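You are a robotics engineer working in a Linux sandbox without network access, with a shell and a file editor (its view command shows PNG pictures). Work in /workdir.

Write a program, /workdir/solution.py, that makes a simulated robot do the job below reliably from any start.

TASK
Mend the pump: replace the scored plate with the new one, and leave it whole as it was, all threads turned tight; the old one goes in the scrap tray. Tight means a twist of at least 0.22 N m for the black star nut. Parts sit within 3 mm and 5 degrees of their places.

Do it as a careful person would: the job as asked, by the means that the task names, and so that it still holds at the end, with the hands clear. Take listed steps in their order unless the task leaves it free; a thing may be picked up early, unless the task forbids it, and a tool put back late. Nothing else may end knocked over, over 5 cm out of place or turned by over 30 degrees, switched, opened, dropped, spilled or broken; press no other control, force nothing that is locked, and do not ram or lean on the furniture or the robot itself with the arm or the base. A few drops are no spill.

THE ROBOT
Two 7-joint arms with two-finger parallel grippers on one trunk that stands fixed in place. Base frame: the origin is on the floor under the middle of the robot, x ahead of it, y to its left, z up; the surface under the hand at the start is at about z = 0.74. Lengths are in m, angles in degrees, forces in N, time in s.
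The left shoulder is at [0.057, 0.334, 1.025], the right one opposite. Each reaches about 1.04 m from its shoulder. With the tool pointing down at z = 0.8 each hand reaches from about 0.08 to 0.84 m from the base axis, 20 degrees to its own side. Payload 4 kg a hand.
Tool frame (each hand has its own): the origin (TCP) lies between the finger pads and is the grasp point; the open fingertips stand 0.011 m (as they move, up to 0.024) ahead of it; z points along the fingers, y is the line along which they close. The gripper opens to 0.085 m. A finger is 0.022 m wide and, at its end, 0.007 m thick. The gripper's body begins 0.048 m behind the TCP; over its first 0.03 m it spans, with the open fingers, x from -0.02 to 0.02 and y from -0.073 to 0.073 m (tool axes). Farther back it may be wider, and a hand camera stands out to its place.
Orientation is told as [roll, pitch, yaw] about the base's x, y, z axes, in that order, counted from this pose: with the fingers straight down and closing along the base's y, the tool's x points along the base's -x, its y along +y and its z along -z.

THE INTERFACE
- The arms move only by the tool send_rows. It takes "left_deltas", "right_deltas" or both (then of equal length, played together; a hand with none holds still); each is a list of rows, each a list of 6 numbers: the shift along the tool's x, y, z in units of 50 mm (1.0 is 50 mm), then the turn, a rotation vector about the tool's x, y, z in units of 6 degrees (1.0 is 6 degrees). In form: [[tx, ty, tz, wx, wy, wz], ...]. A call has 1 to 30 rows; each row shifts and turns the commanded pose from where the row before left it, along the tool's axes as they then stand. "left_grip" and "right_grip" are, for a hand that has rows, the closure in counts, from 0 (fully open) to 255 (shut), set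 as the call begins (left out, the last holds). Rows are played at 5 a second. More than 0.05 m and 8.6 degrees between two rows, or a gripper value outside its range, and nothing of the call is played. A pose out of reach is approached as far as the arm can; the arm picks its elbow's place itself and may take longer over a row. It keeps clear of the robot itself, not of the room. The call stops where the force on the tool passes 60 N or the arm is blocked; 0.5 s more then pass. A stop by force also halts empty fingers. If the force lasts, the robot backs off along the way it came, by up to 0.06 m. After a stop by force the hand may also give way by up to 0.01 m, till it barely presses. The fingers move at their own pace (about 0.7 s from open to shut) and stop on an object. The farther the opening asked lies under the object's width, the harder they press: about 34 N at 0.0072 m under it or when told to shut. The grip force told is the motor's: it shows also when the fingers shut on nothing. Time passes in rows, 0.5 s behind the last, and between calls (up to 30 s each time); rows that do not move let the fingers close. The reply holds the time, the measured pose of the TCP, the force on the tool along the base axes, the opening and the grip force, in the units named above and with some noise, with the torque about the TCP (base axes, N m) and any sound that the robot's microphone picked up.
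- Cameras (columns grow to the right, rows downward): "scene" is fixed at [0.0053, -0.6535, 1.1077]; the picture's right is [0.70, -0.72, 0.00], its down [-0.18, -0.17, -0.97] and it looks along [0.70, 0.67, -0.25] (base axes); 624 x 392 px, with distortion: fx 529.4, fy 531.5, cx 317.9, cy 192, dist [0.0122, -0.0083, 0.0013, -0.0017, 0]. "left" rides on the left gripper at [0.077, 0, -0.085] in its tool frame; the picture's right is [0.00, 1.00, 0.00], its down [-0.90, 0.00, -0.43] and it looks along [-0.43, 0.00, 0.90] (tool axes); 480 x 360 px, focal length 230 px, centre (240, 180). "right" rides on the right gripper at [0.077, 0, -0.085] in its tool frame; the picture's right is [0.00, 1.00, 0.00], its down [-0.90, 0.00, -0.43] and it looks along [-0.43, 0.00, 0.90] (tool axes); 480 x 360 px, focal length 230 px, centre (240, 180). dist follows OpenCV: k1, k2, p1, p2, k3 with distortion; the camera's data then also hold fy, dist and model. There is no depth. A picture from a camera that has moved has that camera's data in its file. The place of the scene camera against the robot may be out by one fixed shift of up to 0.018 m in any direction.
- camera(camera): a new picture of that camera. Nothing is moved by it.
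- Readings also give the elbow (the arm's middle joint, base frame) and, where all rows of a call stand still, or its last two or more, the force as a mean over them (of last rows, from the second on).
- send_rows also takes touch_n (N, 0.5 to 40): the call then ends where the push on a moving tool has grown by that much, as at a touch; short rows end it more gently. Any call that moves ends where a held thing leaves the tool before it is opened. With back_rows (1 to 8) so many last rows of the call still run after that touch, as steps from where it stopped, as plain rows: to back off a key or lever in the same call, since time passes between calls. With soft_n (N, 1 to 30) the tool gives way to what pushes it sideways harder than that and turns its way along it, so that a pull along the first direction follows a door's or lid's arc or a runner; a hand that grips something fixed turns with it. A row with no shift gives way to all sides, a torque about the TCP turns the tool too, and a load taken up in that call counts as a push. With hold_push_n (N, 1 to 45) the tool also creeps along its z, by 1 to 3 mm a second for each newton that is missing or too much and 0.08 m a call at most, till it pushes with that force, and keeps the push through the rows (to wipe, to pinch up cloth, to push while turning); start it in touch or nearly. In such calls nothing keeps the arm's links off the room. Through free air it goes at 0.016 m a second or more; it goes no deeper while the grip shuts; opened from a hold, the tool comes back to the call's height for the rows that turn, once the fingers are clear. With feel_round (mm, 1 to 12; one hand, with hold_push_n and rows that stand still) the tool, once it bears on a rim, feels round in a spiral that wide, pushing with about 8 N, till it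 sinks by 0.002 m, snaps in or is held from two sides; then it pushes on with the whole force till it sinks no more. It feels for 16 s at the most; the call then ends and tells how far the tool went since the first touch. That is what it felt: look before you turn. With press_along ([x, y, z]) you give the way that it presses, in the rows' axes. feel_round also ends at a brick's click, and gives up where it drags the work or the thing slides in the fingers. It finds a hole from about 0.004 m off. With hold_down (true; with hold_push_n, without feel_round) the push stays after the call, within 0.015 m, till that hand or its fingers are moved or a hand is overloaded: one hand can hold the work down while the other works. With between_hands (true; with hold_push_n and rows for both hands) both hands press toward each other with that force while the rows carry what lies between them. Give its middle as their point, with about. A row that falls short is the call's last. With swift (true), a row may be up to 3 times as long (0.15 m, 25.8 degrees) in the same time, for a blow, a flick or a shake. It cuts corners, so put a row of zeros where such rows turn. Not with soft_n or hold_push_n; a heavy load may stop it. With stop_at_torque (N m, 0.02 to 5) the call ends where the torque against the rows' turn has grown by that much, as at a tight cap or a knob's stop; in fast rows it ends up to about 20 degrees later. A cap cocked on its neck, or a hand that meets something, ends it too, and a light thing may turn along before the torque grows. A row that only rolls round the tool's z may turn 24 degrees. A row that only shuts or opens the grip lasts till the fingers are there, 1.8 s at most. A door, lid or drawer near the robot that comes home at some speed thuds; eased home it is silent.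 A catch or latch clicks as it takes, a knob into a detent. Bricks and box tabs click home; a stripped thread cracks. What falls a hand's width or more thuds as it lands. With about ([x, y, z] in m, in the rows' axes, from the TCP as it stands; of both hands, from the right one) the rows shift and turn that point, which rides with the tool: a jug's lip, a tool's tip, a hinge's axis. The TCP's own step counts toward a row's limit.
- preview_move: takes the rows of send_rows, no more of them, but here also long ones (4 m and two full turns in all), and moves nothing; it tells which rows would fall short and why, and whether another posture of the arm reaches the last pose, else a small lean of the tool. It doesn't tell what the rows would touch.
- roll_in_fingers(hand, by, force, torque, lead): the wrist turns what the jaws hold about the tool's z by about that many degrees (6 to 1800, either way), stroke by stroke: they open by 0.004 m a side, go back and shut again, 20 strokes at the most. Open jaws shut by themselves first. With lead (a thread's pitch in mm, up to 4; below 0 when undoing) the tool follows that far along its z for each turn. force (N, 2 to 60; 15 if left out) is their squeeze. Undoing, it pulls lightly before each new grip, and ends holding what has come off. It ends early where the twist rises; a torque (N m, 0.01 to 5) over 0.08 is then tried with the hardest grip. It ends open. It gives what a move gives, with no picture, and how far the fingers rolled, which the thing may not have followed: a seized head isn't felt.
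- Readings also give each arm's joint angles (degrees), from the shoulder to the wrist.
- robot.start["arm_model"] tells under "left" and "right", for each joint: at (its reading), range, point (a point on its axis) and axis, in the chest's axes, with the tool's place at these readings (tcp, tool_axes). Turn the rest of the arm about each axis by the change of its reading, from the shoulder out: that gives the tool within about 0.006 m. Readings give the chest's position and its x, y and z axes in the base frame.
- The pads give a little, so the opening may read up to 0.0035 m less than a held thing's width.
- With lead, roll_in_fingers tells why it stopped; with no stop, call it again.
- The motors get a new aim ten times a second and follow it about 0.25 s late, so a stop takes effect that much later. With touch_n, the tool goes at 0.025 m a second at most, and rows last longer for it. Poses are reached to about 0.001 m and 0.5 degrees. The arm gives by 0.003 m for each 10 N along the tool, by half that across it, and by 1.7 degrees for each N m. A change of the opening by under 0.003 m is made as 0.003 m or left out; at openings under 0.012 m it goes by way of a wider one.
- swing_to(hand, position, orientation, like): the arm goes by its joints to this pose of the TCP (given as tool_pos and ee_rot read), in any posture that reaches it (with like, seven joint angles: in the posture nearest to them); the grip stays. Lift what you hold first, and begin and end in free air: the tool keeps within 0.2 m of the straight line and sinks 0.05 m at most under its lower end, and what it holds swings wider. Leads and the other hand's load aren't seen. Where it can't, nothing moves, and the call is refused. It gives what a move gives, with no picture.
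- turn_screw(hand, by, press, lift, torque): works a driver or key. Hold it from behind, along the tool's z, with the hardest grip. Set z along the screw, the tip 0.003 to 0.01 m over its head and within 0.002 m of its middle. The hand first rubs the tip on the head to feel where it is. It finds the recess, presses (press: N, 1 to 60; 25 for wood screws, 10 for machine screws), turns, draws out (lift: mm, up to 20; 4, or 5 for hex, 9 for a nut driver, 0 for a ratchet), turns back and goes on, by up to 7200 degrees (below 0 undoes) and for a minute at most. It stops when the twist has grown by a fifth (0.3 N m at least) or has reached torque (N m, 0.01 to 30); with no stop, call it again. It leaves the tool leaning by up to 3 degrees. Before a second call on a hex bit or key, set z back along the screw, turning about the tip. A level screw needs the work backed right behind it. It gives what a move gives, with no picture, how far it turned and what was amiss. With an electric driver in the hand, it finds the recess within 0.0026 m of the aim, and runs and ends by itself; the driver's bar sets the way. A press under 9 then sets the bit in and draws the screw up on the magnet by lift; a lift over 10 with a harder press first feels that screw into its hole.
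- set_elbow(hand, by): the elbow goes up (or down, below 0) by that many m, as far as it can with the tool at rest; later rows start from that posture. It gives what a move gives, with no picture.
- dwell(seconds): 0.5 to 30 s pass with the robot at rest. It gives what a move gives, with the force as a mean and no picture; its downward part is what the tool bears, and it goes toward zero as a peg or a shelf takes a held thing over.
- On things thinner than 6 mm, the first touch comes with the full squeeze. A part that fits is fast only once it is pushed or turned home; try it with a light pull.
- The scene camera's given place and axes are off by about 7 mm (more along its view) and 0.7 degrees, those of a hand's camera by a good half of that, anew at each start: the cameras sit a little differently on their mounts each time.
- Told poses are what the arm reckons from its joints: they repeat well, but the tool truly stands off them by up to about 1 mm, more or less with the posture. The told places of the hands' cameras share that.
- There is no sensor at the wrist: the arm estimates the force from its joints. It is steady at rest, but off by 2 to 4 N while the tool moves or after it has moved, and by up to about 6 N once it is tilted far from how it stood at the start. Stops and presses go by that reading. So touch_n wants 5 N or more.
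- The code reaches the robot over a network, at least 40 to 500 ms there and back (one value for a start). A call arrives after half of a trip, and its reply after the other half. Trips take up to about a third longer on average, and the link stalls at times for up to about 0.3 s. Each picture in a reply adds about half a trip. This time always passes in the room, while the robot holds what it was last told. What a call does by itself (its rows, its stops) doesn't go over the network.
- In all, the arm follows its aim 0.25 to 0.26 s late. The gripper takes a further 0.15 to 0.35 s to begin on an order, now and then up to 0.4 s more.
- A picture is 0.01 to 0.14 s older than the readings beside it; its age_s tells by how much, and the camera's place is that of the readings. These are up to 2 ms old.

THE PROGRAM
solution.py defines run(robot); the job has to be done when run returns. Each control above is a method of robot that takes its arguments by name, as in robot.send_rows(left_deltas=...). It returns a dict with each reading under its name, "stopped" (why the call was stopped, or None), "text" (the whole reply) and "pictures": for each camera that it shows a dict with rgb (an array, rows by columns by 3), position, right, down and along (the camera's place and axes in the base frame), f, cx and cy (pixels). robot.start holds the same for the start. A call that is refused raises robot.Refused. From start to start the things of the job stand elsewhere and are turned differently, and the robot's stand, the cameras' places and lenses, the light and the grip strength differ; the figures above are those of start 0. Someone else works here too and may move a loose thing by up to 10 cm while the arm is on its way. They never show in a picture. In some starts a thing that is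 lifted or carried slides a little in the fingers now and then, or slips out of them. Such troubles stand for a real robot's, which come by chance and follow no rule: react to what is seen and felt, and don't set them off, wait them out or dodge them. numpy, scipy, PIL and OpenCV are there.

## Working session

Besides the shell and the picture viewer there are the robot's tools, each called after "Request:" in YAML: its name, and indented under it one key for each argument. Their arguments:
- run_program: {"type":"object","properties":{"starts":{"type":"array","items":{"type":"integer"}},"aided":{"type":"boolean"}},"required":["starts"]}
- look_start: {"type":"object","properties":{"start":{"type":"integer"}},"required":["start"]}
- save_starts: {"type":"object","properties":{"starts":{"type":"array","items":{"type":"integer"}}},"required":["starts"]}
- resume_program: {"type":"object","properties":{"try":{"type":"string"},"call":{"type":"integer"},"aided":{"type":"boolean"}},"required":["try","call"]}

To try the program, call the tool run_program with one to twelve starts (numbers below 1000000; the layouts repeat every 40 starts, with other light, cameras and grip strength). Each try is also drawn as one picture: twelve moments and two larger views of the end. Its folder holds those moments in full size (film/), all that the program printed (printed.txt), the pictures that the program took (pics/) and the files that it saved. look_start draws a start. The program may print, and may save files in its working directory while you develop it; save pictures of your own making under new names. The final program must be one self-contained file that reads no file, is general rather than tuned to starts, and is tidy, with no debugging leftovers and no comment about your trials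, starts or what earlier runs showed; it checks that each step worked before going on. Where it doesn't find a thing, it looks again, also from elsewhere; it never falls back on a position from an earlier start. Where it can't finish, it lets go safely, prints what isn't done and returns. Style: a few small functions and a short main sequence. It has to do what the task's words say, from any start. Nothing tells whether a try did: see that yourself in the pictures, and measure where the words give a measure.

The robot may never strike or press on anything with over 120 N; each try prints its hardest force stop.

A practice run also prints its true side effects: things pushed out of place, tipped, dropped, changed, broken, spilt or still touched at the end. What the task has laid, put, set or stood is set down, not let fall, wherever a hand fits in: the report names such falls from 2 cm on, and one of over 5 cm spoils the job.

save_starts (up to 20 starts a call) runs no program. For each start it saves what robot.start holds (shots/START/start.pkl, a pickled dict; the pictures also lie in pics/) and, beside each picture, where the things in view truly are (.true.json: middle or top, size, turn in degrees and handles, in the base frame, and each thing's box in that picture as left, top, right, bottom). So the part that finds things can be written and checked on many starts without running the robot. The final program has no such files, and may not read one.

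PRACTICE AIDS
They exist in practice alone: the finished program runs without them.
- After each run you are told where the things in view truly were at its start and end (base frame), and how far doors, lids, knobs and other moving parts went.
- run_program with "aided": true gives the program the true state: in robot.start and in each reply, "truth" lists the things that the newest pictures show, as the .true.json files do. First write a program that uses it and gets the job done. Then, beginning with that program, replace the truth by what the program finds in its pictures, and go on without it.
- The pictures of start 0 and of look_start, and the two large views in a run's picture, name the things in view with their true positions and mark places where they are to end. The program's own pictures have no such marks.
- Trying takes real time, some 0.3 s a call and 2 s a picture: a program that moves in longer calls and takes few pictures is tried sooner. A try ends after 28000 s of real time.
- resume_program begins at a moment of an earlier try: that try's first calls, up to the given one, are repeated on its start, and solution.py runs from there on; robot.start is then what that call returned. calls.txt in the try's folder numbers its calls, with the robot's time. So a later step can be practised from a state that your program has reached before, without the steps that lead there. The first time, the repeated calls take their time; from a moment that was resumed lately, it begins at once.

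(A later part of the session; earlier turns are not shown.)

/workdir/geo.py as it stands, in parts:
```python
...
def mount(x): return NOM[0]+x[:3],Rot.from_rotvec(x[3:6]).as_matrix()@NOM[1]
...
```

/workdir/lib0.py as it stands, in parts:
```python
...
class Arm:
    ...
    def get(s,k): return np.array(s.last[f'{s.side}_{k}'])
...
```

View /workdir/v/a.png

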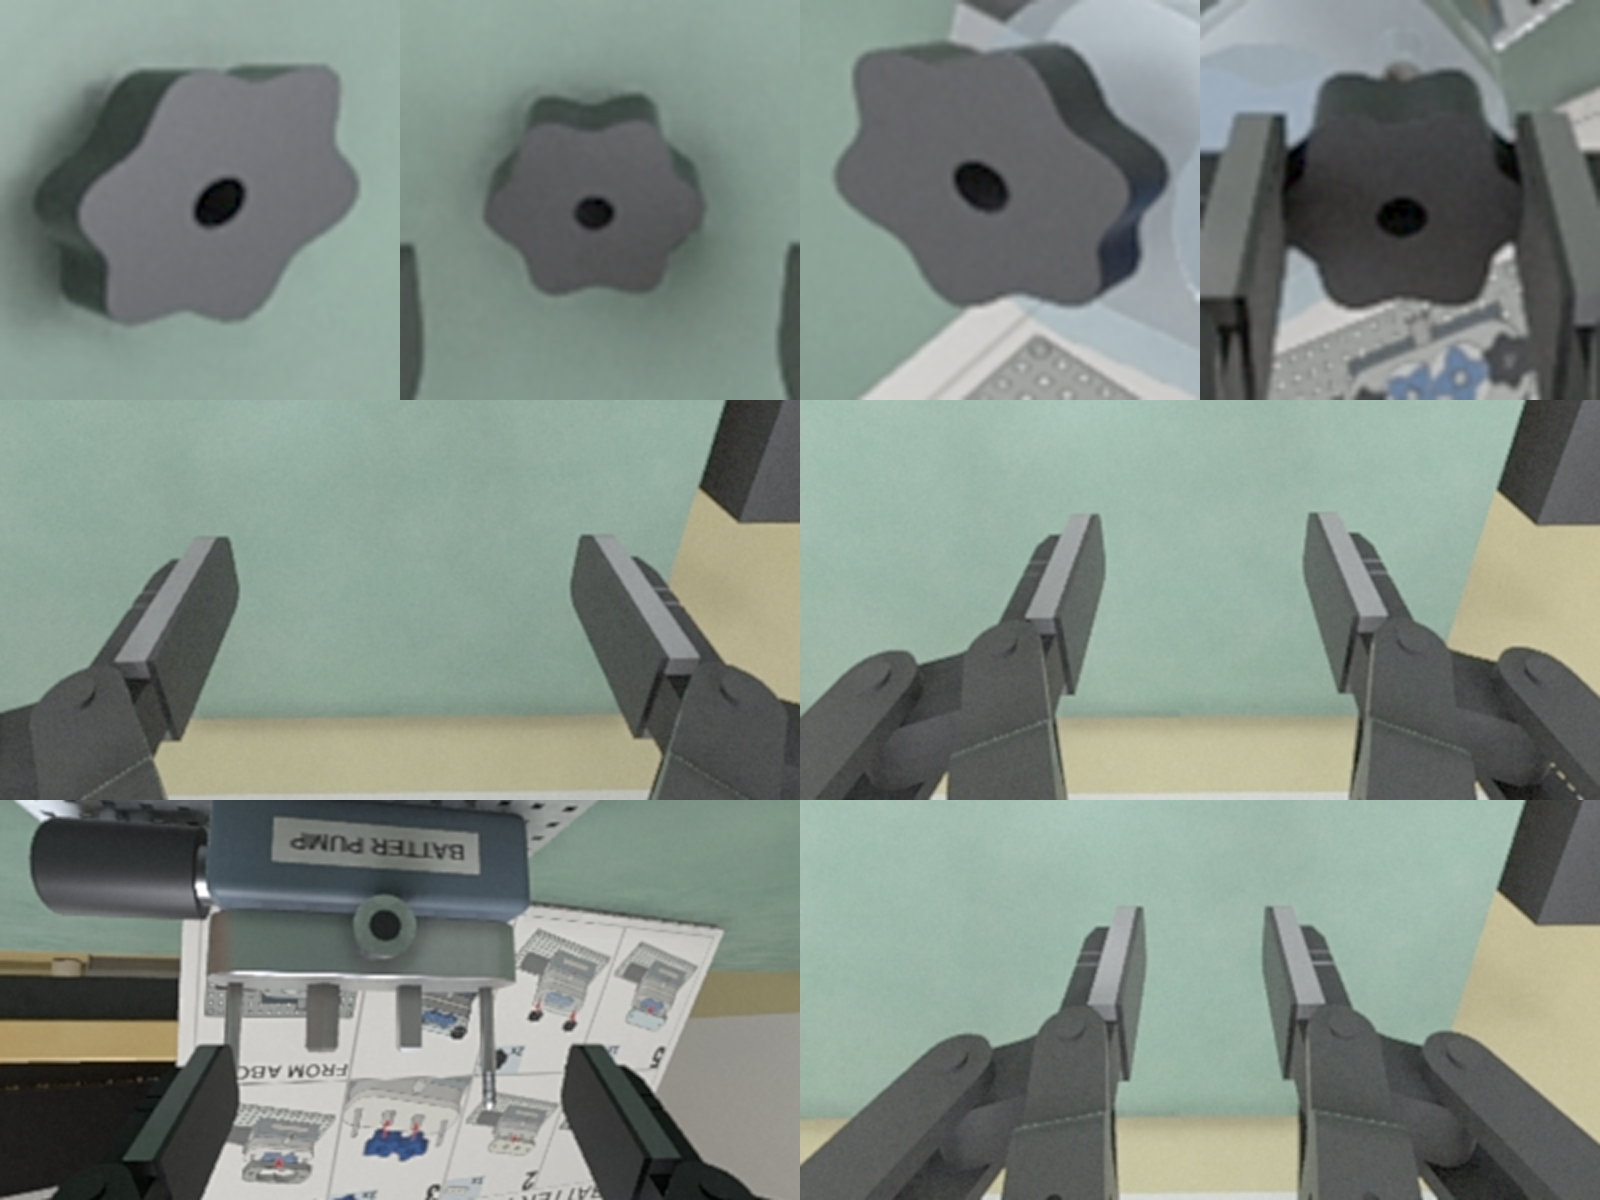

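```bash
cd /workdir; mkdir -p src; cat > src/a_geom.py <<'E'
"""Mend the pump: strip it, scrap the scored plate, fit the new one and rebuild it.

Poses are 4x4 matrices in the base frame. A part's frame lies in the middle of its
top face with x along its length. Lengths are in m, angles in degrees.
"""
from dataclasses import dataclass, field
from itertools import combinations, product

import cv2
import numpy as np
from numpy.linalg import inv, norm
from scipy.spatial.transform import Rotation

TABLE = 0.74


# ---------------------------------------------------------------- geometry

def pose(xyz=(0, 0, 0), yaw=0, pitch=0, roll=0):
    frame = np.eye(4)
    frame[:3, :3] = Rotation.from_euler("xyz", [roll, pitch, yaw], degrees=True).as_matrix()
    frame[:3, 3] = xyz
    return frame


def twist(shift, rotvec):
    frame = pose(shift)
    frame[:3, :3] = Rotation.from_rotvec(rotvec).as_matrix()
    return frame


def apply(frame, points):
    return np.asarray(points) @ frame[:3, :3].T + frame[:3, 3]


def raised(frame, height):
    return pose((0, 0, height)) @ frame


def heading(frame):
    return np.degrees(np.arctan2(frame[1, 0], frame[0, 0]))


def tilt(frame):
    return np.degrees(np.arccos(min(1, abs(frame[2, 2]))))


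def apart(a, b):
    return norm(a[:2, 3] - b[:2, 3])


def wrap(angle, period=360):
    return (angle + period / 2) % period - period / 2


DOWN = pose(pitch=180)


# ---------------------------------------------------------------- shapes of the things

ROUND = np.exp(1j * np.linspace(0, 2 * np.pi, 360, endpoint=False) + 1e-3j)


def star(radius, wave=0, lobes=0, at=0):
    return at + ROUND * (radius + wave * (ROUND ** lobes).real)


def oblong(length, width, corner):
    return (np.sign(ROUND.real) * (length / 2 - corner)
            + 1j * np.sign(ROUND.imag) * (width / 2 - corner) + corner * ROUND)


def edge(corners, spacing=0.002):
    """Evenly spaced points of a closed outline, each with its direction: rows of six."""
    ring = np.append(corners, corners[0])
    way = np.append(0, np.cumsum(abs(np.diff(ring))))
    count = max(12, int(way[-1] / spacing))
    marks = (np.arange(count) + 0.5) * way[-1] / count
    at = np.interp(marks, way, ring)
    along = np.interp(marks + 1e-4, way, ring) - at
    along /= abs(along)
    return np.c_[at.real, at.imag, 0 * marks, along.real, along.imag, 0 * marks]


@dataclass(eq=False)
class Shape:
    size: tuple       # length, width and height
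    period: float     # the turn after which it looks the same
    grip_turn: float  # the turn at which two flat sides face the jaws
    outline: np.ndarray
    holes: list

    def __post_init__(self):
        self.rim = edge(self.outline)
        self.top = np.vstack([self.rim] + [edge(hole) for hole in self.holes])
        self.radius = abs(self.outline).max()

    def edges(self, eye):
        """The edges seen from a point of the part's frame: the top's, and the near foot."""
        foot = self.rim - [0, 0, self.size[2], 0, 0, 0]
        facing = np.cross(eye - foot[:, :3], foot[:, 3:])[:, 2] > 0.15 * eye[2]
        return np.vstack([self.top, foot[facing]])


SLAB = oblong(0.124, 0.054, 0.021)
STUD_HOLES = [star(0.0038, at=x) for x in (-0.05, 0.05)]
CHAMBER = star(0.0215, at=0.017)
CHAMBER = np.roll(CHAMBER, 180)[np.roll(CHAMBER, 180).real > 0]
PLATE = Shape((0.124, 0.054, 0.010), 180, 0, SLAB,
              STUD_HOLES + [star(0.0072, at=x) for x in (-0.017, 0.017)])
HOUSING = Shape((0.124, 0.054, 0.018), 180, 0, SLAB, STUD_HOLES + [np.append(CHAMBER, -CHAMBER)])
COVER = Shape((0.124, 0.054, 0.012), 180, 0, SLAB, STUD_HOLES)
ROTOR = Shape((0.0313, 0.0313, 0.017), 90, 45, star(0.016, 0.004, 4), [oblong(0.0096, 0.0096, 1e-4)])
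NUT = Shape((0.0345, 0.032, 0.016), 60, 0, star(0.0161, 0.00173, 6), [star(0.0033)])
TRAY = Shape((0.17, 0.11, 0.03), 180, 0, oblong(0.17, 0.11, 0.01), [])
E
cat > src/b_vision.py <<'E'


# ---------------------------------------------------------------- vision

class View:
    """A picture together with the pose of the camera that took it."""

    def __init__(self, picture, eye):
        self.rgb = np.asarray(picture["rgb"], np.float32)
        self.focal, self.centre = picture["f"], np.array([picture["cx"], picture["cy"]])
        self.eye = eye
        smooth = cv2.blur(self.rgb, (1, 2))
        self.grain = max(2.0, np.median(norm(np.diff(smooth, axis=1), axis=2)))

    def project(self, points):
        seen = apply(inv(self.eye), points)
        return seen[..., :2] / np.maximum(seen[..., 2:], 1e-3) * self.focal + self.centre

    def sample(self, pixels):
        pixels = pixels.astype(np.float32)
        return cv2.remap(self.rgb, pixels, None, cv2.INTER_CUBIC, borderMode=cv2.BORDER_REPLICATE)

    def inside(self, pixels):
        return (abs(pixels - self.centre) < self.centre - 3).all(axis=-1)

    def nearest_edge(self, pixels, normals, reach):
        """How far along each normal the likeliest edge lies, and how clear it is (0 to 1)."""
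        steps = np.arange(-reach - 1, reach + 1.1, 0.5)
        line = pixels[:, None] + steps[:, None] * normals[:, None]
        across = normals[:, None, ::-1] * [0.8, -0.8]
        profile = sum(self.sample(line + side * across) for side in (-1, 0, 1)) / 3
        slope = norm(profile[:, 2:] - profile[:, :-2], axis=2)
        before, here, after, steps = slope[:, :-2], slope[:, 1:-1], slope[:, 2:], steps[2:-2]
        merit = (here >= np.maximum(before, after)) * np.sqrt(here) * np.exp(-0.5 * (steps / reach) ** 2)
        best = np.arange(len(pixels)), merit.argmax(axis=1)
        bend = np.minimum(before + after - 2 * here, -1e-6)
        offset = (steps + np.clip(0.25 * (before - after) / bend, -0.25, 0.25))[best]
        clear = np.clip(here[best] / (2 * self.grain) - 0.5, 0, 1)
        return offset, clear * (merit[best] > 0) * self.inside(pixels)


def edge_errors(view, edges, frame, reach):
    """Pixel errors of a model's edges, their weights, and their slopes by the model's pose."""
    points = edges[:, :3]
    pixels = view.project(apply(frame, points))
    flow = np.stack([view.project(apply(frame, points + step)) - pixels for step in 1e-5 * np.eye(3)], 2) / 1e-5
    along = np.einsum("nij,nj->ni", flow, edges[:, 3:])
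    normals = along[:, ::-1] * [1, -1] / (norm(along, axis=1, keepdims=True) + 1e-9)
    by_shift = np.einsum("ni,nij->nj", normals, flow)
    return (*view.nearest_edge(pixels, normals, reach), np.c_[by_shift, np.cross(points, by_shift)])


def fit_edges(sights, frame, slack, reaches=(4, 3, 2, 1.5, 1.5)):
    """Move a model till its edges lie on those of the pictures.

    sights pairs each view with the model's edges; slack tells how freely the pose may
    shift and turn. Gives the pose and the share of the edges that were found.
    """
    stiffness = np.diag(1 / np.square([*slack[:3], *np.radians(slack[3:])]))
    total = np.zeros(6)
    for reach in reaches:
        errors, clear, slopes = map(np.concatenate, zip(*(edge_errors(*s, frame, reach) for s in sights)))
        step = np.zeros(6)
        for _ in range(5):
            weights = clear / (1 + ((errors - slopes @ step) / (reach / 4)) ** 2)
            weighted = slopes.T * weights
            step = np.linalg.solve(weighted @ slopes + stiffness, weighted @ errors - stiffness @ total)
        frame, total = frame @ twist(step[:3], step[3:]), total + step
    return frame, np.mean(clear * (abs(errors - slopes @ step) < 0.7))


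def fit_shape(views, shape, frame, slack):
    sights = [(view, shape.edges((inv(frame) @ view.eye)[:3, 3])) for view in views]
    return fit_edges(sights, frame, slack)


def scan(view, shape, plane, extent, count=1):
    """The poses in a plane, within extent of its origin, where a shape's top matches best."""
    cell = 0.001
    pad = int(shape.radius / cell) + 2
    half = int(extent / cell)
    ticks = np.arange(-half - pad, half + pad + 1) * cell
    pixels = view.project(apply(plane, np.dstack([*np.meshgrid(ticks, ticks), np.zeros((len(ticks),) * 2)])))
    flat = cv2.GaussianBlur(view.sample(pixels), (0, 0), 0.7)
    slant = ((np.gradient(flat, axis=1) + 1j * np.gradient(flat, axis=0)) ** 2).sum(axis=2)
    slant *= view.inside(pixels) / (abs(slant) + view.grain ** 2)
    slant = cv2.GaussianBlur(np.dstack([slant.real, slant.imag]).astype(np.float32), (0, 0), 0.8)
    turns = np.linspace(0, shape.period, int(np.radians(shape.period) * pad / 2.5), endpoint=False)
    points, normals = shape.top[:, :2] @ [1, 1j] / cell, shape.top[:, 3:5] @ [1j, -1]
    scores = []
    for spin in np.exp(1j * np.radians(turns)):
        at, doubled = np.round(points * spin) + pad * (1 + 1j), (normals * spin) ** 2
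        stencil = np.zeros((2 * pad + 1, 2 * pad + 1, 2), np.float32)
        stencil[at.imag.astype(int), at.real.astype(int)] = np.c_[doubled.real, doubled.imag]
        scores.append(cv2.matchTemplate(slant, stencil, cv2.TM_CCORR))
    best, turn = np.max(scores, axis=0), turns[np.argmax(scores, axis=0)]
    found = []
    for _ in range(count):
        column, row = cv2.minMaxLoc(best)[3]
        found.append(plane @ pose(((column - half) * cell, (row - half) * cell, 0), turn[row, column]))
        cv2.circle(best, (column, row), 12, -1e9, -1)
    return found


def colour(view, shape, frame):
    """The colour of a part's top, just inside its rim."""
    inner = shape.rim[:, :3] + 0.003 * np.cross([0, 0, 1], shape.rim[:, 3:])
    return np.median(view.sample(view.project(apply(frame, inner))[None])[0], axis=0)
E
cat > src/c_hand.py <<'E'


# ---------------------------------------------------------------- the hand's own shape

MOUNT = pose((0.077, 0, -0.085), pitch=-25.39) @ pose(yaw=90)


def fingertip(gap):
    """How far the fingertips stand ahead of the tool's origin at an opening."""
    swing = 0.635 - (0.0853 - gap) / 0.1144
    return 0.0101 + 0.0572 * (np.sqrt(1 - swing ** 2) - 0.773)


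def pad_edges(gap):
    """The edges of both finger pads that the hand's camera sees against the table."""
    near, far, thick, long = 0.0093, -0.0102, 0.0075, 0.0371
    lines = [((near, 0.002, 0), (near, 0.005, 0), 4), ((0.0055, 0, 0), (-0.0065, 0, 0), 6),
             ((far, 0, -0.005), (far, 0, 0.003 - long), 16), ((near, thick, -0.002), (near, thick, -0.008), 5),
             ((far, 0.0008, -long), (far, 0.0025, -long), 2)]
    edges = np.vstack([np.c_[np.linspace(a, b, n), np.tile(np.subtract(b, a), (n, 1))] for a, b, n in lines])
    edges += [0, gap / 2 - 0.0001, fingertip(gap), 0, 0, 0]
    return np.vstack([edges, edges * [1, -1, 1, 1, -1, 1]])


def fit_mount(shots):
    """The camera's true pose on the hand, from pictures of the fingers at known openings."""
    sights = [(View(picture, MOUNT), pad_edges(gap)) for picture, gap in shots]
    ticks = np.linspace(-0.006, 0.006, 5)
    fits = [fit_edges(sights, pose((0, y, z)), (0.01, 0.01, 0.01, 2, 2, 2), (6, 4, 3, 2, 1.5, 1.5))
            for y, z in product(ticks, ticks)]
    fingers, share = max(fits, key=lambda fit: fit[1])
    return inv(fingers) @ MOUNT, share
E
cat src/a_geom.py src/b_vision.py src/c_hand.py > vis.py
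cat > t1.py <<'E'
from vis import *
import pickle,time,glob
np.set_printoptions(suppress=True,precision=2,linewidth=200)
def load(f): return pickle.load(open(f,'rb'))
def tool(d):
    T=np.eye(4);T[:3,:3]=d['R'];T[:3,3]=d['p'];return T
def vec(T): return np.r_[T[:3,3]*1e3,Rotation.from_matrix(T[:3,:3]).as_rotvec(degrees=True)]
if __name__=='__main__':
  print(MOUNT)
  for D in sorted(glob.glob('runs/009_*')):
    for side in('left','right'):
        try: ds=[load(f'{D}/{side}_f{k}.pkl') for k in range(3)]
        except: continue
        t=time.time()
        M,sh=fit_mount([(d['pic'],float(d['gap'])) for d in ds])
        print(D,side,vec(M@inv(MOUNT)),sh,'%.1fs'%(time.time()-t),View(ds[0]['pic'],M).grain)
        try: ps=[load(f'{D}/{side}_p{k}.pkl') for k in range(6)]
        except: continue
        out=[]
        for d in ps:
            v=View(d['pic'],tool(d)@M)
            for c in [t['centre'] for t in d['truth'] if 'nut' in t['name']]:
                g=pose(np.array(c)+[0,0,.008])
                f=scan(v,NUT,g,0.012)[0]
                f1,s1=fit_shape([v],NUT,f,(.003,.003,1e-5,.01,.01,10))
                f2,s2=fit_shape([v],NUT,f,(.003,.003,.003,.01,.01,10))
                print('   ',v.project(g[:3,3]).round(),(f1-g)[:3,3]*1e3,'%.1f %.2f'%(wrap(heading(f1)+90,60),s1),(f2-g)[:3,3]*1e3,'%.2f'%s2)
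E
python3 t1.py | head -120
```

```text
[[ 0.   -0.9  -0.43  0.08]
 [ 1.    0.    0.    0.  ]
 [ 0.   -0.43  0.9  -0.09]
 [ 0.    0.    0.    1.  ]]
runs/009_start0 left [ 0.38 -0.1  -0.4  -0.5  -0.73 -0.17] 0.9191919 0.2s 2.0
    [313. 232.] [ 0.36 -0.37  0.  ] -29.6 0.61 [-0.19 -0.83  0.84] 0.60
    [159. 186.] [ 0.03 -0.42  0.  ] 29.9 0.75 [-0.   -0.41  0.05] 0.76
    [239. 270.] [0.23 0.04 0.  ] -29.7 0.72 [ 0.22 -0.62  0.59] 0.74
    [240. 130.] [ 0.26 -0.32 -0.  ] -29.9 0.91 [ 0.24 -0.09 -0.82] 0.91
    [165. 233.] [ 0.19 -0.23  0.  ] 29.7 0.66 [ 0.34 -0.35  0.22] 0.66
    [319. 186.] [ 0.38 -0.18 -0.  ] -30.0 0.78 [ 0.21 -0.24 -0.28] 0.78
    [169. 160.] [ 0.42 -0.24 -0.  ] -30.0 0.82 [-0.21 -0.26 -1.17] 0.85
    [295. 249.] [0.22 0.12 0.  ] 29.8 0.74 [0.39 0.4  0.33] 0.72
    [256. 129.] [ 0.21  0.17 -0.  ] 29.9 0.84 [ 0.26  0.09 -0.28] 0.87
    [226. 267.] [ 0.23 -0.13  0.  ] 29.7 0.71 [0.12 0.65 0.75] 0.72
    [172. 203.] [0.72 0.44 0.  ] -30.0 0.76 [0.56 0.14 0.45] 0.75
    [147.  44.] [ 0.12  0.66 -0.  ] -29.7 0.81 [ 0.48  0.58 -0.92] 0.79
runs/009_start0 right [ 0.33 -0.35  0.37  0.22 -0.36 -0.04] 0.93939394 0.4s 2.0
    [389. 236.] [-0.05 -0.16  0.  ] -29.8 0.69 [ 0.03 -0.12 -0.07] 0.69
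    [243. 274.] [-0.1  -0.12  0.  ] 29.4 0.73 [-0.48  0.03  0.38] 0.76
    [351.  55.] [ 0.15  0.06 -0.  ] 29.7 0.80 [ 0.21  0.07 -0.14] 0.82
    [320. 233.] [-0.24  0.14  0.  ] -30.0 0.57 [-0.39  0.46  0.43] 0.56
    [112.  73.] [0.25 0.11 0.  ] 29.9 0.84 [0.28 0.02 0.16] 0.85
    [304. 142.] [-0.01  0.18 -0.  ] 29.4 0.87 [1.37 1.78 3.52] 0.51
    [ 90. 230.] [ 0.16 -0.16  0.  ] 29.6 0.73 [ 0.16 -0.28  0.1 ] 0.73
    [202. 129.] [-0.04 -0.08 -0.  ] 30.0 0.91 [-0.05 -0.07 -0.02] 0.91
    [195. 307.] [-0.17  0.18  0.  ] -29.9 0.76 [-0.22  0.04  0.1 ] 0.76
    [152. 199.] [-0.59  0.26 -0.  ] -29.8 0.78 [-0.23  0.56 -0.61] 0.77
    [455. -39.] [-5.7  -3.17  0.  ] 28.0 0.14 [-5.71 -3.19  0.03] 0.14
    [393. 160.] [ 0.08 -0.78  0.  ] -29.8 0.74 [-0.1  -0.69  0.25] 0.75
runs/009_start1 left [ 0.55 -1.01  3.94 -0.29 -0.21  0.15] 0.93939394 0.2s 2.0615528
    [317. 238.] [ 0.24 -0.31  0.  ] -29.5 0.59 [-0.42 -0.9   1.  ] 0.60
    [159. 191.] [ 0.15 -0.58  0.  ] -30.0 0.81 [ 0.02 -0.54  0.21] 0.82
    [241. 276.] [-0.3   0.04  0.  ] 29.8 0.71 [-0.29 -0.47  0.46] 0.71
    [241. 133.] [-0.1  -0.29 -0.  ] -29.9 0.89 [-0.11 -0.16 -0.44] 0.89
    [166. 238.] [-0.11 -0.13  0.  ] 29.7 0.72 [ 0.1  -0.32  0.35] 0.69
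    [324. 189.] [-0.27 -0.25 -0.  ] 29.8 0.80 [-0.32 -0.27 -0.08] 0.79
    [169. 164.] [-0.28 -0.25 -0.  ] -29.9 0.77 [-0.5  -0.25 -0.33] 0.74
    [299. 254.] [-0.43 -0.74  0.  ] 29.3 0.70 [0.1  0.13 0.99] 0.68
    [260. 131.] [-0.17 -0.36 -0.  ] -29.9 0.85 [-0.07 -0.52 -0.53] 0.81
    [230. 274.] [-0.17 -0.7   0.  ] 29.7 0.72 [-0.25 -0.13  0.52] 0.72
    [171. 208.] [0.03 0.12 0.  ] 29.9 0.79 [-0.08 -0.06  0.29] 0.81
    [146.  45.] [-0.18  0.08 -0.  ] -30.0 0.85 [-0.13  0.07 -0.14] 0.86
runs/009_start1 right [-0.31 -0.55 -0.17 -0.01 -0.41 -0.13] 0.96464646 0.3s 2.0
    [321. 187.] [-0.85 -0.03 -0.  ] 30.0 0.76 [-0.38  0.14 -0.75] 0.72
    [167. 233.] [-0.69  0.43 -0.  ] -30.0 0.58 [-0.49  0.28 -0.31] 0.58
    [243. 129.] [-0.28  0.35 -0.  ] 29.8 0.82 [-0.24 -0.12 -1.51] 0.87
    [242. 270.] [-0.34  1.21 -0.  ] 29.7 0.69 [-0.36  0.88 -0.32] 0.69
    [162. 183.] [ 0.65 -0.36 -0.  ] -29.6 0.76 [-0.31  0.02 -1.73] 0.83
    [316. 231.] [ 0.54  0.67 -0.  ] 29.9 0.71 [ 0.23  0.39 -0.52] 0.70
    [184. 248.] [ 0.85 -1.81 -0.  ] -29.9 0.75 [ 0.41 -1.14 -0.83] 0.74
    [311. 159.] [ 0.41 -0.65 -0.  ] 29.9 0.81 [-0.18 -0.67 -1.29] 0.85
    [251. 267.] [-1.14 -2.72 -0.  ] 28.9 0.72 [-0.94 -1.01 -1.65] 0.76
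    [223. 127.] [-0.9  -1.32 -0.  ] -29.8 0.76 [-0.79 -1.04 -0.91] 0.83
    [334.  42.] [-0.71 -0.51 -0.  ] 29.7 0.75 [-0.4  -0.42 -0.73] 0.75
    [309. 202.] [-0.3   0.32 -0.  ] -29.8 0.73 [-0.12  0.05 -0.46] 0.74
runs/009_start30 left [ 1.17  3.64  9.56 -0.24 -0.35 -0.35] 0.91442376 0.2s 2.0
    [225. 290.] [0.03 0.09 0.  ] -29.8 0.75 [-0.45 -0.04  0.39] 0.75
    [ 71. 252.] [-0.34  0.05  0.  ] -30.0 0.73 [-0.85  0.31  0.44] 0.76
    [141. 239.] [-0.31  0.07  0.  ] -29.9 0.63 [-0.43 -0.15  0.26] 0.63
    [97. 47.] [-0.49  0.36 -0.  ] 30.0 0.76 [-0.28  0.33 -0.36] 0.78
    [168. 140.] [-0.13 -0.04 -0.  ] -29.9 0.88 [-0.2   0.11 -0.37] 0.92
    [381.  62.] [-0.07  0.03  0.  ] -29.8 0.89 [-0.06  0.08  0.08] 0.87
    [286. 134.] [-0.09  0.36 -0.  ] 29.6 0.88 [-0.11  0.25 -0.25] 0.87
    [402. 241.] [0.08 0.12 0.  ] 29.4 0.76 [0.1  1.26 0.91] 0.75
    [333. 216.] [0.11 0.31 0.  ] 30.0 0.72 [0.04 0.37 0.11] 0.72
    [286. 326.] [ 0.4  -0.21  0.  ] 29.9 0.78 [-0.07  0.99  0.79] 0.79
    [ 64. 163.] [-0.41  0.12  0.  ] -30.0 0.77 [-0.56  0.05  0.17] 0.78
    [-12. -54.] [-7.82  8.21  0.  ] -27.3 0.06 [-8.24  8.3   0.58] 0.05
runs/009_start30 right [ 0.02 -0.61  2.88 -0.39  0.    0.22] 0.90909094 0.2s 2.0
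    [323. 188.] [ 0.27 -0.27 -0.  ] 29.7 0.76 [ 0.3  -0.25 -0.05] 0.77
    [167. 237.] [-0.23 -0.18  0.  ] 29.9 0.59 [-0.64  0.13  0.58] 0.60
    [241. 129.] [ 0.71  0.01 -0.  ] 29.8 0.85 [ 0.71 -0.04 -0.17] 0.87
    [241. 273.] [-0.01  0.08  0.  ] 29.7 0.74 [-0.01  0.61  0.51] 0.72
    [160. 187.] [ 0.57  0.21 -0.  ] -29.9 0.78 [ 0.2   0.35 -0.61] 0.79
    [318. 235.] [0.13 0.56 0.  ] 29.8 0.63 [0.29 0.7  0.25] 0.62
    [184. 252.] [0.63 0.36 0.  ] 29.8 0.70 [ 0.92 -0.1   0.55] 0.72
    [311. 160.] [-0.03 -0.01  0.  ] 29.8 0.83 [0.23 0.   0.53] 0.80
    [252. 272.] [ 0.29 -0.45 -0.  ] -30.0 0.70 [ 0.34  0.12 -0.52] 0.71
    [221. 131.] [ 0.02  0.06 -0.  ] 29.7 0.88 [ 0.07  0.15 -0.35] 0.88
    [336.  44.] [ 0.56 -0.31  0.  ] 29.6 0.79 [ 0.48 -0.33  0.19] 0.77
    [312. 206.] [ 0.02 -0.18  0.  ] 29.9 0.74 [-0.13  0.04  0.38] 0.76
runs/009_start31 left [ 1.38 -0.89 -4.27  0.07 -0.31  0.04] 0.94949496 0.2s 3.3166249
    [311. 230.] [0.63 0.11 0.  ] -30.0 0.70 [ 0.07 -0.39  0.87] 0.68
    [162. 184.] [ 0.58 -0.17  0.  ] 29.8 0.81 [ 0.25 -0.06  0.53] 0.82
    [241. 266.] [0.15 0.72 0.  ] 30.0 0.76 [ 0.15 -0.32  0.94] 0.75
    [241. 129.] [-0.1   0.27 -0.  ] 29.8 0.90 [-0.11  0.32 -0.19] 0.90
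    [171. 229.] [-0.37  0.33  0.  ] -29.8 0.68 [ 0.14 -0.05  0.79] 0.69
    [321. 184.] [-0.23  0.18  0.  ] -29.8 0.79 [-0.11  0.23  0.2 ] 0.80
    [173. 160.] [-0.05  0.06 -0.  ] -29.8 0.79 [-0.52  0.06 -0.86] 0.82
    [296. 248.] [-0.15 -0.07  0.  ] 29.9 0.75 [0.29 0.61 0.83] 0.74
    [257. 132.] [0.08 0.24 0.  ] 29.9 0.88 [0.03 0.32 0.24] 0.90
    [229. 267.] [0.3  0.02 0.  ] 29.8 0.71 [0.22 1.06 1.  ] 0.74
    [174. 202.] [-0.03  0.15  0.  ] 30.0 0.77 [-0.09  0.01  0.2 ] 0.79
    [152.  47.] [-0.4   0.51 -0.  ] -29.9 0.83 [ 0.03  0.41 -1.13] 0.81
runs/009_start31 right [ 0.57  0.73 -3.22 -0.07 -0.22  0.27] 0.94949496 0.2s 2.0
    [449. 260.] [0.47 0.09 0.  ] 29.7 0.73 [-0.1  -0.26  0.41] 0.72
    [310. 294.] [ 0.39 -0.56  0.  ] -30.0 0.75 [-0.27 -0.54  0.5 ] 0.72
    [474. -63.] [-2.76 -8.37  0.  ] 12.9 0.05 [-2.81 -8.36  0.08] 0.05
    [399. 172.] [ 0.02 -0.68  0.  ] 30.0 0.72 [-0.49 -0.41  0.64] 0.75
    [ 14. -75.] [-11.05 -11.23   0.  ] 6.9 0.08 [-11.01 -11.46   0.47] 0.08
    [257.  28.] [-0.32 -0.77  0.  ] -29.7 0.69 [-0.39 -0.79  0.76] 0.70
    [ -1. 222.] [-0.46 -1.57  0.  ] 29.8 0.36 [-0.54 -2.33  0.57] 0.36
    [ 88. 119.] [-0.62 -0.89 -0.  ] 30.0 0.75 [-0.57 -0.77 -0.18] 0.74
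    [163. 342.] [-0.35 -1.55  0.  ] -29.9 0.75 [-0.33 -1.54 -0.01] 0.76
    [115. 258.] [12.04 -1.75  0.  ] 20.5 0.34 [11.92 -1.83  0.14] 0.37
    [ 583. -162.] [-12. -12.   0.] -30.0 0.00 [-12. -12.   0.] 0.00
    [476.  95.] [-0.67 -0.52  0.  ] 29.9 0.43 [-1.59 -0.38  1.08] 0.42
runs/009_start4 left [ 2.05 -0.65 -0.01 -0.23 -0.99 -0.13] 0.91564894 0.2s 2.4494898
    [263. 264.] [0.37 0.31 0.  ] -29.5 0.69 [-0.3  -0.07  0.7 ] 0.71
    [117. 224.] [0.17 0.   0.  ] -29.9 0.58 [0.15 0.01 0.02] 0.60
    [188. 249.] [0.19 0.45 0.  ] -29.6 0.74 [0.1  0.1  0.36] 0.73
    [168.  89.] [0.12 0.4  0.  ] -29.9 0.87 [0.1  0.39 0.05] 0.86
    [171. 180.] [ 0.25  0.44 -0.  ] -29.9 0.81 [ 0.19  0.52 -0.16] 0.80
    [348. 119.] [0.34 0.44 0.  ] -30.0 0.84 [0.4  0.52 0.21] 0.83
    [239. 138.] [-0.03  0.13 -0.  ] -29.8 0.86 [-0.15  0.02 -0.5 ] 0.82
    [357. 236.] [0.15 0.22 0.  ] 25.6 0.39 [0.51 2.27 2.34] 0.52
    [310. 178.] [ 0.17  0.55 -0.  ] 30.0 0.78 [ 0.35  0.37 -0.39] 0.78
    [269. 295.] [0.49 0.41 0.  ] -29.5 0.67 [0.39 0.79 0.28] 0.65
    [117. 180.] [-0.21 -0.05  0.  ] 29.7 0.74 [-0.36 -0.18  0.26] 0.75
```

```bash
cd /workdir; cat > t2.py <<'E'
from t1 import *
M,_=fit_mount([(d['pic'],float(d['gap'])) for d in [load(f'runs/009_start0/left_f{k}.pkl') for k in range(3)]])
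SH={'clear':COVER,'steel':HOUSING,'score':PLATE,'rotor':ROTOR,'nut':NUT,'new':PLATE,'tray':TRAY}
def truths(d):
    for t in d['truth']:
        for k,s in SH.items():
            if k in t['name'] and 'centre' in t and ('housing' not in t['name'] or k=='steel'):
                yield k,s,pose(np.array(t['centre'])+[0,0,s.size[2]/2],t['yaw']);break
def draw(v,s,f,im,k=2,col=(255,0,0)):
    for u,w in v.project(apply(f,s.edges((inv(f)@v.eye)[:3,3])[:,:3])):
        cv2.circle(im,(int((u+.5)*k*16-8),int((w+.5)*k*16-8)),12,col,-1,cv2.LINE_AA,4)
if __name__=='__main__':
  for f in sorted(glob.glob('runs/007_start0/*.pkl')):
    n=f.split('/')[-1][:-4]
    if n=='scene':continue
    d=load(f);v=View(d['pic'],tool(d)@M)
    want={'s_cover':'clear','s_after_clear':('steel','rotor'),'s_after_steel':('rotor','score'),'s_plate':'score'}.get(n[:-2],n.split('_')[0].rstrip('01'))
    for k,s,g in truths(d):
        if n!='overview' and k not in want: continue
        if n!='overview' and apart(g,tool(d))>(.08 if n[:2]=='s_' else .04): continue
        t=time.time()
        f0=scan(v,s,g,0.015)[0]
        f1,s1=fit_shape([v],s,f0,(.003,.003,1e-5,.01,.01,10))
        f2,s2=fit_shape([v],s,f0,(.003,.003,.003,3,3,10))
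        print(n.ljust(16),k,(f1-g)[:3,3]*1e3,'%.1f %.2f'%(wrap(heading(f1)-heading(g),s.period),s1),'|',(f2-g)[:3,3]*1e3,'%.1f %.2f'%(tilt(f2),s2),colour(v,s,f1).round(),'%.2f'%(time.time()-t))
E
python3 t2.py
```

```text
clear_g0         clear [ 0.31 -0.07 -0.  ] -0.1 0.79 | [ 0.27  0.08 -0.6 ] 0.9 0.89 [116. 132. 137.] 0.17
clear_g1         clear [-0.2  -0.41 -0.  ] -0.3 0.81 | [-0.15 -0.25 -0.8 ] 0.9 0.95 [115. 134. 140.] 0.16
clear_g2         clear [0.14 0.37 0.  ] -0.3 0.82 | [ 0.15  0.49 -0.5 ] 0.8 0.93 [115. 137. 142.] 0.16
clear_t1         clear [-0.44  0.72 -0.  ] -0.1 0.97 | [-0.44  0.88 -0.83] 0.9 1.00 [102. 117. 121.] 0.16
clear_t2         clear [-0.48  0.92 -0.  ] -0.3 0.73 | [-0.24  0.62 -1.2 ] 1.0 0.95 [127. 149. 152.] 0.23
nut0_0           nut [-0.69 -0.21 -0.  ] 29.4 0.73 | [ 0.29  0.38 -1.62] 0.9 0.73 [26. 26. 26.] 0.03
nut0_1           nut [-0.06 -0.26  0.  ] -29.8 0.66 | [ 0.21 -0.49 -0.44] 0.5 0.66 [25. 25. 25.] 0.04
nut0_2           nut [ 0.88 -0.25  0.  ] -29.7 0.66 | [ 0.89 -0.26 -0.05] 0.6 0.69 [25. 24. 25.] 0.04
nut0_t1          nut [-0.18  0.16  0.  ] 29.7 0.78 | [-0.23 -0.39  0.93] 0.4 0.79 [42. 43. 44.] 0.02
nut0_t2          nut [-0.17 -0.65  0.  ] -29.7 0.91 | [-0.08 -0.5   1.6 ] 0.2 0.88 [91. 93. 97.] 0.01
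nut1_0           nut [-0.4  -0.34 -0.  ] 29.1 0.64 | [ 1.19  0.47 -2.33] 1.1 0.64 [25. 25. 25.] 0.01
nut1_1           nut [-0.17 -0.77  0.  ] 29.8 0.66 | [ 0.52 -1.59 -1.29] 1.5 0.67 [28. 28. 28.] 0.01
nut1_2           nut [ 0.27 -1.1   0.  ] -30.0 0.64 | [ 0.72 -1.59 -0.84] 1.5 0.72 [26. 26. 26.] 0.01
nut1_t1          nut [ 0.29 -0.24  0.  ] 29.4 0.74 | [ 0.23 -0.6   0.57] 0.6 0.76 [40. 40. 41.] 0.02
nut1_t2          nut [-0.13 -0.66  0.  ] 29.4 0.85 | [-0.02 -0.48  2.01] 0.1 0.91 [ 93.  95. 100.] 0.01
overview         new [ 2.58 -0.47  0.  ] 0.3 0.97 | [ 2.05 -0.5   2.29] 1.8 0.96 [252. 253. 253.] 0.15
overview         rotor [ 2.52 -0.67 -0.  ] -0.1 0.92 | [ 2.74 -1.08 -1.35] 1.0 0.96 [101. 141. 221.] 0.02
overview         rotor [ 2.71  0.05 -0.  ] -0.5 0.96 | [ 2.89 -0.49 -1.02] 0.8 0.98 [ 81. 128. 216.] 0.02
overview         steel [ 2.69 -0.14  0.  ] -0.0 0.96 | [ 2.66 -0.21  0.05] 0.4 0.96 [136. 136. 134.] 0.16
overview         clear [ 2.38 -0.54 -0.  ] 0.1 0.96 | [ 2.11  0.62 -2.25] 0.9 0.98 [122. 142. 144.] 0.15
overview         nut [2.11 0.6  0.  ] -29.6 0.75 | [2.14 0.71 0.25] 0.6 0.75 [106. 109. 115.] 0.01
overview         nut [ 2.48 -0.68 -0.  ] -29.7 0.94 | [ 2.41 -0.82 -0.73] 1.8 0.99 [121. 123. 129.] 0.01
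overview         score [1.29 0.07 0.  ] 3.6 0.50 | [1.46 0.45 0.73] 3.1 0.52 [80. 80. 72.] 0.16
overview         tray [ 0.84 -1.73  0.  ] -0.8 0.25 | [ 2.91 -6.91  3.97] 6.5 0.34 [150.  50.  47.] 0.41
rotor0_g0        rotor [ 0.78 -0.24 -0.  ] -0.0 0.76 | [ 0.78  0.15 -0.55] 0.2 0.75 [28. 42. 70.] 0.02
rotor0_g0        rotor [ 0.29 -0.39 -0.  ] -0.2 0.77 | [ 0.32 -0.12 -0.7 ] 0.4 0.79 [ 37.  76. 142.] 0.02
rotor0_g1        rotor [ 0.19 -0.06 -0.  ] -0.3 0.87 | [ 0.18  0.31 -0.51] 0.7 0.87 [30. 43. 73.] 0.02
rotor0_g1        rotor [ 0.11  0.27 -0.  ] -0.1 0.90 | [ 0.11  0.41 -0.61] 0.4 0.91 [ 47.  83. 151.] 0.02
rotor0_g2        rotor [ 0.86 -0.09 -0.  ] 0.1 0.75 | [ 0.89  1.   -1.47] 0.9 0.86 [31. 47. 83.] 0.02
rotor0_t1        rotor [ 0.12 -0.93 -0.  ] 0.2 0.87 | [ 0.16  0.1  -1.79] 0.7 0.93 [ 39.  72. 129.] 0.02
rotor0_t2        rotor [ 0.13 -0.03 -0.  ] 0.3 0.57 | [ 0.07 -0.06 -4.17] 0.1 0.84 [100. 134. 205.] 0.02
rotor1_g0        rotor [ 0.35 -0.24 -0.  ] 0.4 0.64 | [ 0.48  0.59 -1.17] 1.5 0.72 [24. 33. 54.] 0.02
rotor1_g1        rotor [-0.44 -1.45 -0.  ] 0.0 0.72 | [-0.39 -0.76 -0.93] 1.0 0.74 [27. 38. 62.] 0.02
rotor1_g2        rotor [ 0.45 -0.61 -0.  ] -0.1 0.69 | [ 0.36  0.26 -1.18] 1.0 0.79 [28. 43. 73.] 0.02
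rotor1_t1        rotor [ 0.65  0.35 -0.  ] -0.1 0.86 | [ 0.63  1.17 -1.41] 1.0 0.91 [ 41.  69. 122.] 0.02
rotor1_t2        rotor [ 0.41 -0.13 -0.  ] -0.0 0.59 | [ 0.36 -0.16 -4.22] 0.1 0.91 [104. 141. 217.] 0.04
s_after_clear_1  rotor [0.68 1.2  0.  ] 0.2 0.75 | [0.69 0.47 1.07] 0.3 0.80 [ 38.  62. 108.] 0.03
s_after_clear_1  rotor [0.67 0.86 0.  ] -0.1 0.82 | [0.69 0.4  1.04] 0.3 0.87 [ 46.  83. 151.] 0.03
s_after_clear_1  steel [0.65 0.86 0.  ] -0.2 0.85 | [0.62 0.72 0.46] 0.7 0.95 [124. 123. 119.] 0.22
s_after_clear_2  rotor [-0.08  0.07 -0.  ] -0.1 0.93 | [-0.1   0.19 -0.67] 0.4 0.89 [ 53.  90. 161.] 0.02
s_after_clear_2  steel [-0.16 -0.04 -0.  ] -0.2 0.62 | [-0.17  0.01 -0.29] 0.3 0.64 [182. 183. 190.] 0.16
s_after_clear_3  rotor [ 0.18 -0.53  0.  ] -0.5 0.73 | [ 0.09 -0.47  0.09] 2.5 0.80 [ 45.  80. 145.] 0.02
s_after_clear_3  rotor [-0.15 -0.34  0.  ] -0.6 0.74 | [-0.38 -0.45  0.17] 1.9 0.74 [ 45.  84. 154.] 0.02
s_after_clear_3  steel [-0.03 -0.31 -0.  ] -0.5 0.87 | [ 0.34 -0.27 -0.31] 0.6 0.88 [100.  99.  97.] 0.16
s_after_steel_1  rotor [ 0.2 -0.2 -0. ] -0.1 0.78 | [ 0.23  0.71 -1.46] 0.9 0.83 [ 34.  56. 100.] 0.02
s_after_steel_1  rotor [ 0.1  -0.16 -0.  ] 0.0 0.92 | [ 0.11  0.06 -0.69] 0.9 0.90 [ 40.  74. 137.] 0.02
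s_after_steel_1  score [0.23 0.07 0.  ] -0.1 0.78 | [-0.3  -0.56  2.88] 2.1 0.63 [109.  85.  54.] 0.22
s_after_steel_2  rotor [ 0.04  0.39 -0.  ] -0.3 0.66 | [ 0.11  0.9  -2.57] 0.1 0.90 [ 63. 104. 183.] 0.02
s_after_steel_2  score [-0.34  0.32  0.  ] -0.4 0.47 | [ 0.24 -0.15  3.4 ] 2.3 0.42 [155. 123.  83.] 0.22
s_after_steel_3  rotor [-0.95 -0.01 -0.  ] -0.6 0.89 | [ 0.52  0.64 -1.26] 0.5 0.93 [ 44.  80. 147.] 0.02
s_after_steel_3  rotor [-1.09  0.22 -0.  ] -0.4 0.83 | [-0.06  0.41 -0.89] 0.6 0.89 [ 45.  83. 152.] 0.02
s_after_steel_3  score [-0.72  0.48 -0.  ] -0.5 0.75 | [ 0.01  0.39 -0.68] 0.9 0.75 [114.  89.  66.] 0.19
s_cover_1        clear [0.21 0.38 0.  ] -0.2 0.90 | [ 0.19  0.45 -0.61] 0.7 0.91 [124. 138. 142.] 0.16
s_cover_2        clear [-1.78 -0.11 -0.  ] -2.9 0.39 | [-2.37 -2.84  1.68] 4.7 0.38 [162. 180. 192.] 0.24
s_cover_3        clear [-0.16 -0.17  0.  ] -0.6 0.84 | [-0.56 -0.3   0.5 ] 0.4 0.88 [116. 130. 138.] 0.15
s_plate_1        score [0.25 0.47 0.  ] -0.1 0.92 | [0.25 0.4  0.07] 0.5 0.92 [133. 104.  65.] 0.15
s_plate_2        score [ 0.09 -0.28 -0.  ] -0.0 0.62 | [-0.01 -0.28  3.88] 3.9 0.55 [165. 130.  84.] 0.15
s_plate_3        score [-0.07 -0.11 -0.  ] -0.5 0.92 | [ 0.21 -0.21 -0.26] 0.5 0.92 [131. 102.  65.] 0.15
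score_g0         score [ 0.27 -0.17 -0.  ] -0.2 0.81 | [ 0.34  0.01 -0.55] 0.8 0.87 [114.  88.  56.] 0.16
score_g1         score [-0.47 -0.75 -0.  ] -0.2 0.80 | [-0.5  -0.51 -0.71] 0.9 0.95 [128. 100.  62.] 0.16
score_g2         score [0.59 0.03 0.  ] -0.1 0.93 | [ 0.6   0.08 -0.3 ] 0.5 0.96 [128.  99.  62.] 0.16
score_t1         score [ 0.05 -0.16 -0.  ] -0.2 1.00 | [ 0.04 -0.05 -0.58] 0.8 0.98 [132. 102.  64.] 0.16
score_t2         score [-0.08 -0.44 -0.  ] -0.2 0.88 | [-0.07 -0.55 -0.93] 0.7 0.98 [159. 125.  80.] 0.16
steel_g0         steel [ 0.05 -0.21  0.  ] -0.3 0.75 | [ 0.08 -0.02 -0.5 ] 0.9 0.88 [102. 102.  98.] 0.16
steel_g1         steel [-0.29  0.18  0.  ] -0.2 0.63 | [-0.31  0.13  0.21] 0.8 0.88 [107. 106. 103.] 0.16
steel_g2         steel [-0.3   0.49  0.  ] -0.2 0.72 | [-0.32  0.44 -0.05] 0.6 0.86 [108. 108. 104.] 0.16
steel_t1         steel [0.35 0.66 0.  ] -0.1 0.84 | [ 0.36  0.66 -0.1 ] 0.8 0.96 [99. 99. 95.] 0.16
steel_t2         steel [ 0.63  0.76 -0.  ] -0.0 0.98 | [ 0.64  0.58 -0.04] 0.6 1.00 [254. 254. 254.] 0.16
```

```bash
cd /workdir; sed -n 30,60p ba.py; cat > t3.py <<'E'
from t1 import *
import geo
B=pickle.load(open('ba.pkl','rb'))
A=[]
for (s,side),x in B.items():
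    ds=[load(f'runs/009_start{s}/{side}_f{k}.pkl') for k in range(3)]
    M,sh=fit_mount([(d['pic'],float(d['gap'])) for d in ds])
    c,Mx=geo.mount(x);Mb=np.eye(4);Mb[:3,:3]=Mx.T;Mb[:3,3]=c
    D=pose((0,0,-.01))@Mb@inv(M)@pose((0,0,.01))
    A.append(vec(D));print(s,side,vec(D),vec(Mb@inv(MOUNT))[3:],(c-MOUNT[:3,3])*1e3)
print(np.median(A,0),np.std(A,0))
E
python3 t3.py
```

```text
    x,_=fit(m1,np.zeros(3),1e-3,imgs,(12,10,8,5,3,2))
    H=holes(-0.025,0.0018,0.7525,0.0127)
    keep=[visible(place(H,ctr,[0,0,0]),camof(d['pic'])[0],ctr)&~fingers(pr(place(H,ctr,[0,0,0]),camof(d['pic']))[0]) for d in ds]
    def m2(x):
        E=place(holes(x[9],x[10],x[11],x[12]),ctr+[x[6],x[7],0],[0,0,x[8]]);Nn=place(nuts(x[13],x[14]),ctr+[x[6],x[7],0],[0,0,x[8]])
        return [pr(np.vstack([E[k],Nn[kn]]),corr(d,x)) for d,k,kn in zip(ds,keep,keepn)]
    x0=np.r_[x,np.zeros(6),-0.025,0.0018,0.7525,0.0127,0.0161,0.00173]
    prior=np.r_[np.full(6,0.01),0.01,0.01,0.01,0.01,1,0.01,10,0.01,0.01]
    prior[10]=30;prior[9]=3;prior[11]=1;x,rs=fit(m2,x0,1e-3,imgs,(2,2,2,2,1.5,1.5,1.5),prior);prior[9]=prior[11]=0.01;x,rs=fit(m2,x,1e-3,imgs,(1.5,1.5),prior)
    print(D,side,'t',x[:3]*1e3,'r',np.degrees(x[3:6]),'pump',x[6:8]*1e3,round(np.degrees(x[8]),2),'geom',x[9:]*1e3,'med',np.array([np.median(abs(r[w>.5])) for r,w in rs]))
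    return x,ds,m2
if __name__=='__main__':
    out={}
    for s in (0,1,4,7,30,31):
        for side in('left','right'):
            x,ds,m=run(f'runs/009_start{s}',side);out[s,side]=x
            if s==0 and side=='left': save('v/a.png',np.vstack([np.hstack([overlay(ds[k],m(x)[k][0],2) for k in kk]) for kk in((0,1),(2,3))]))
    pickle.dump(out,open('ba.pkl','wb'))
0 left [-0.18 -0.1  -0.33 -0.16  0.45  0.55] [-0.65 -0.29  0.39] [ 0.54 -0.68 -0.34]
0 right [-0.13 -0.05 -0.1  -0.13  0.14 -1.02] [ 0.09 -0.22 -1.06] [ 0.48 -1.72  0.55]
1 left [-0.06  0.04  0.13 -0.02  0.28  0.11] [-0.31  0.07  0.26] [ 0.36 -1.08  3.97]
1 right [-0.5  -0.06 -1.29  0.02  0.05 -0.51] [ 0.01 -0.37 -0.64] [-0.29 -1.45 -0.97]
4 left [-0.02 -0.01 -0.08  0.    0.13 -0.43] [-0.23 -0.86 -0.55] [ 3.27 -1.76  1.08]
4 right [  0.1    0.06 -10.13   0.09  -0.33   0.56] [-0.29 -0.1   0.61] [ 1.82  5.1  -1.52]
7 left [0.01 0.12 0.13 0.11 0.07 0.04] [ 0.16 -0.35 -0.66] [ 0.1  -0.38 -4.28]
7 right [ 0.27 -0.09  1.59 -0.05  0.04 -0.14] [-0.31 -0.17  0.2 ] [ 0.98 -0.7   6.22]
30 left [ -0.17  -0.13 -10.38  -0.03   0.2    0.05] [-0.27 -0.15 -0.3 ] [ 1.23  2.7  -0.61]
30 right [ 0.    0.06 -0.14 -0.11 -0.1  -0.47] [-0.5  -0.1  -0.24] [ 0.16 -1.62  2.87]
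31 left [ 0.04 -0.09  0.01 -0.04  0.32 -0.24] [ 0.03  0.01 -0.2 ] [ 1.32 -1.23 -4.28]
31 right [ 0.37 -0.1  -0.52  0.03 -0.01  0.56] [-0.04 -0.23  0.84] [ 1.26  1.71 -3.44]
[-0.01 -0.06 -0.12 -0.02  0.1  -0.05] [0.21 0.08 3.85 0.08 0.2  0.47]
```

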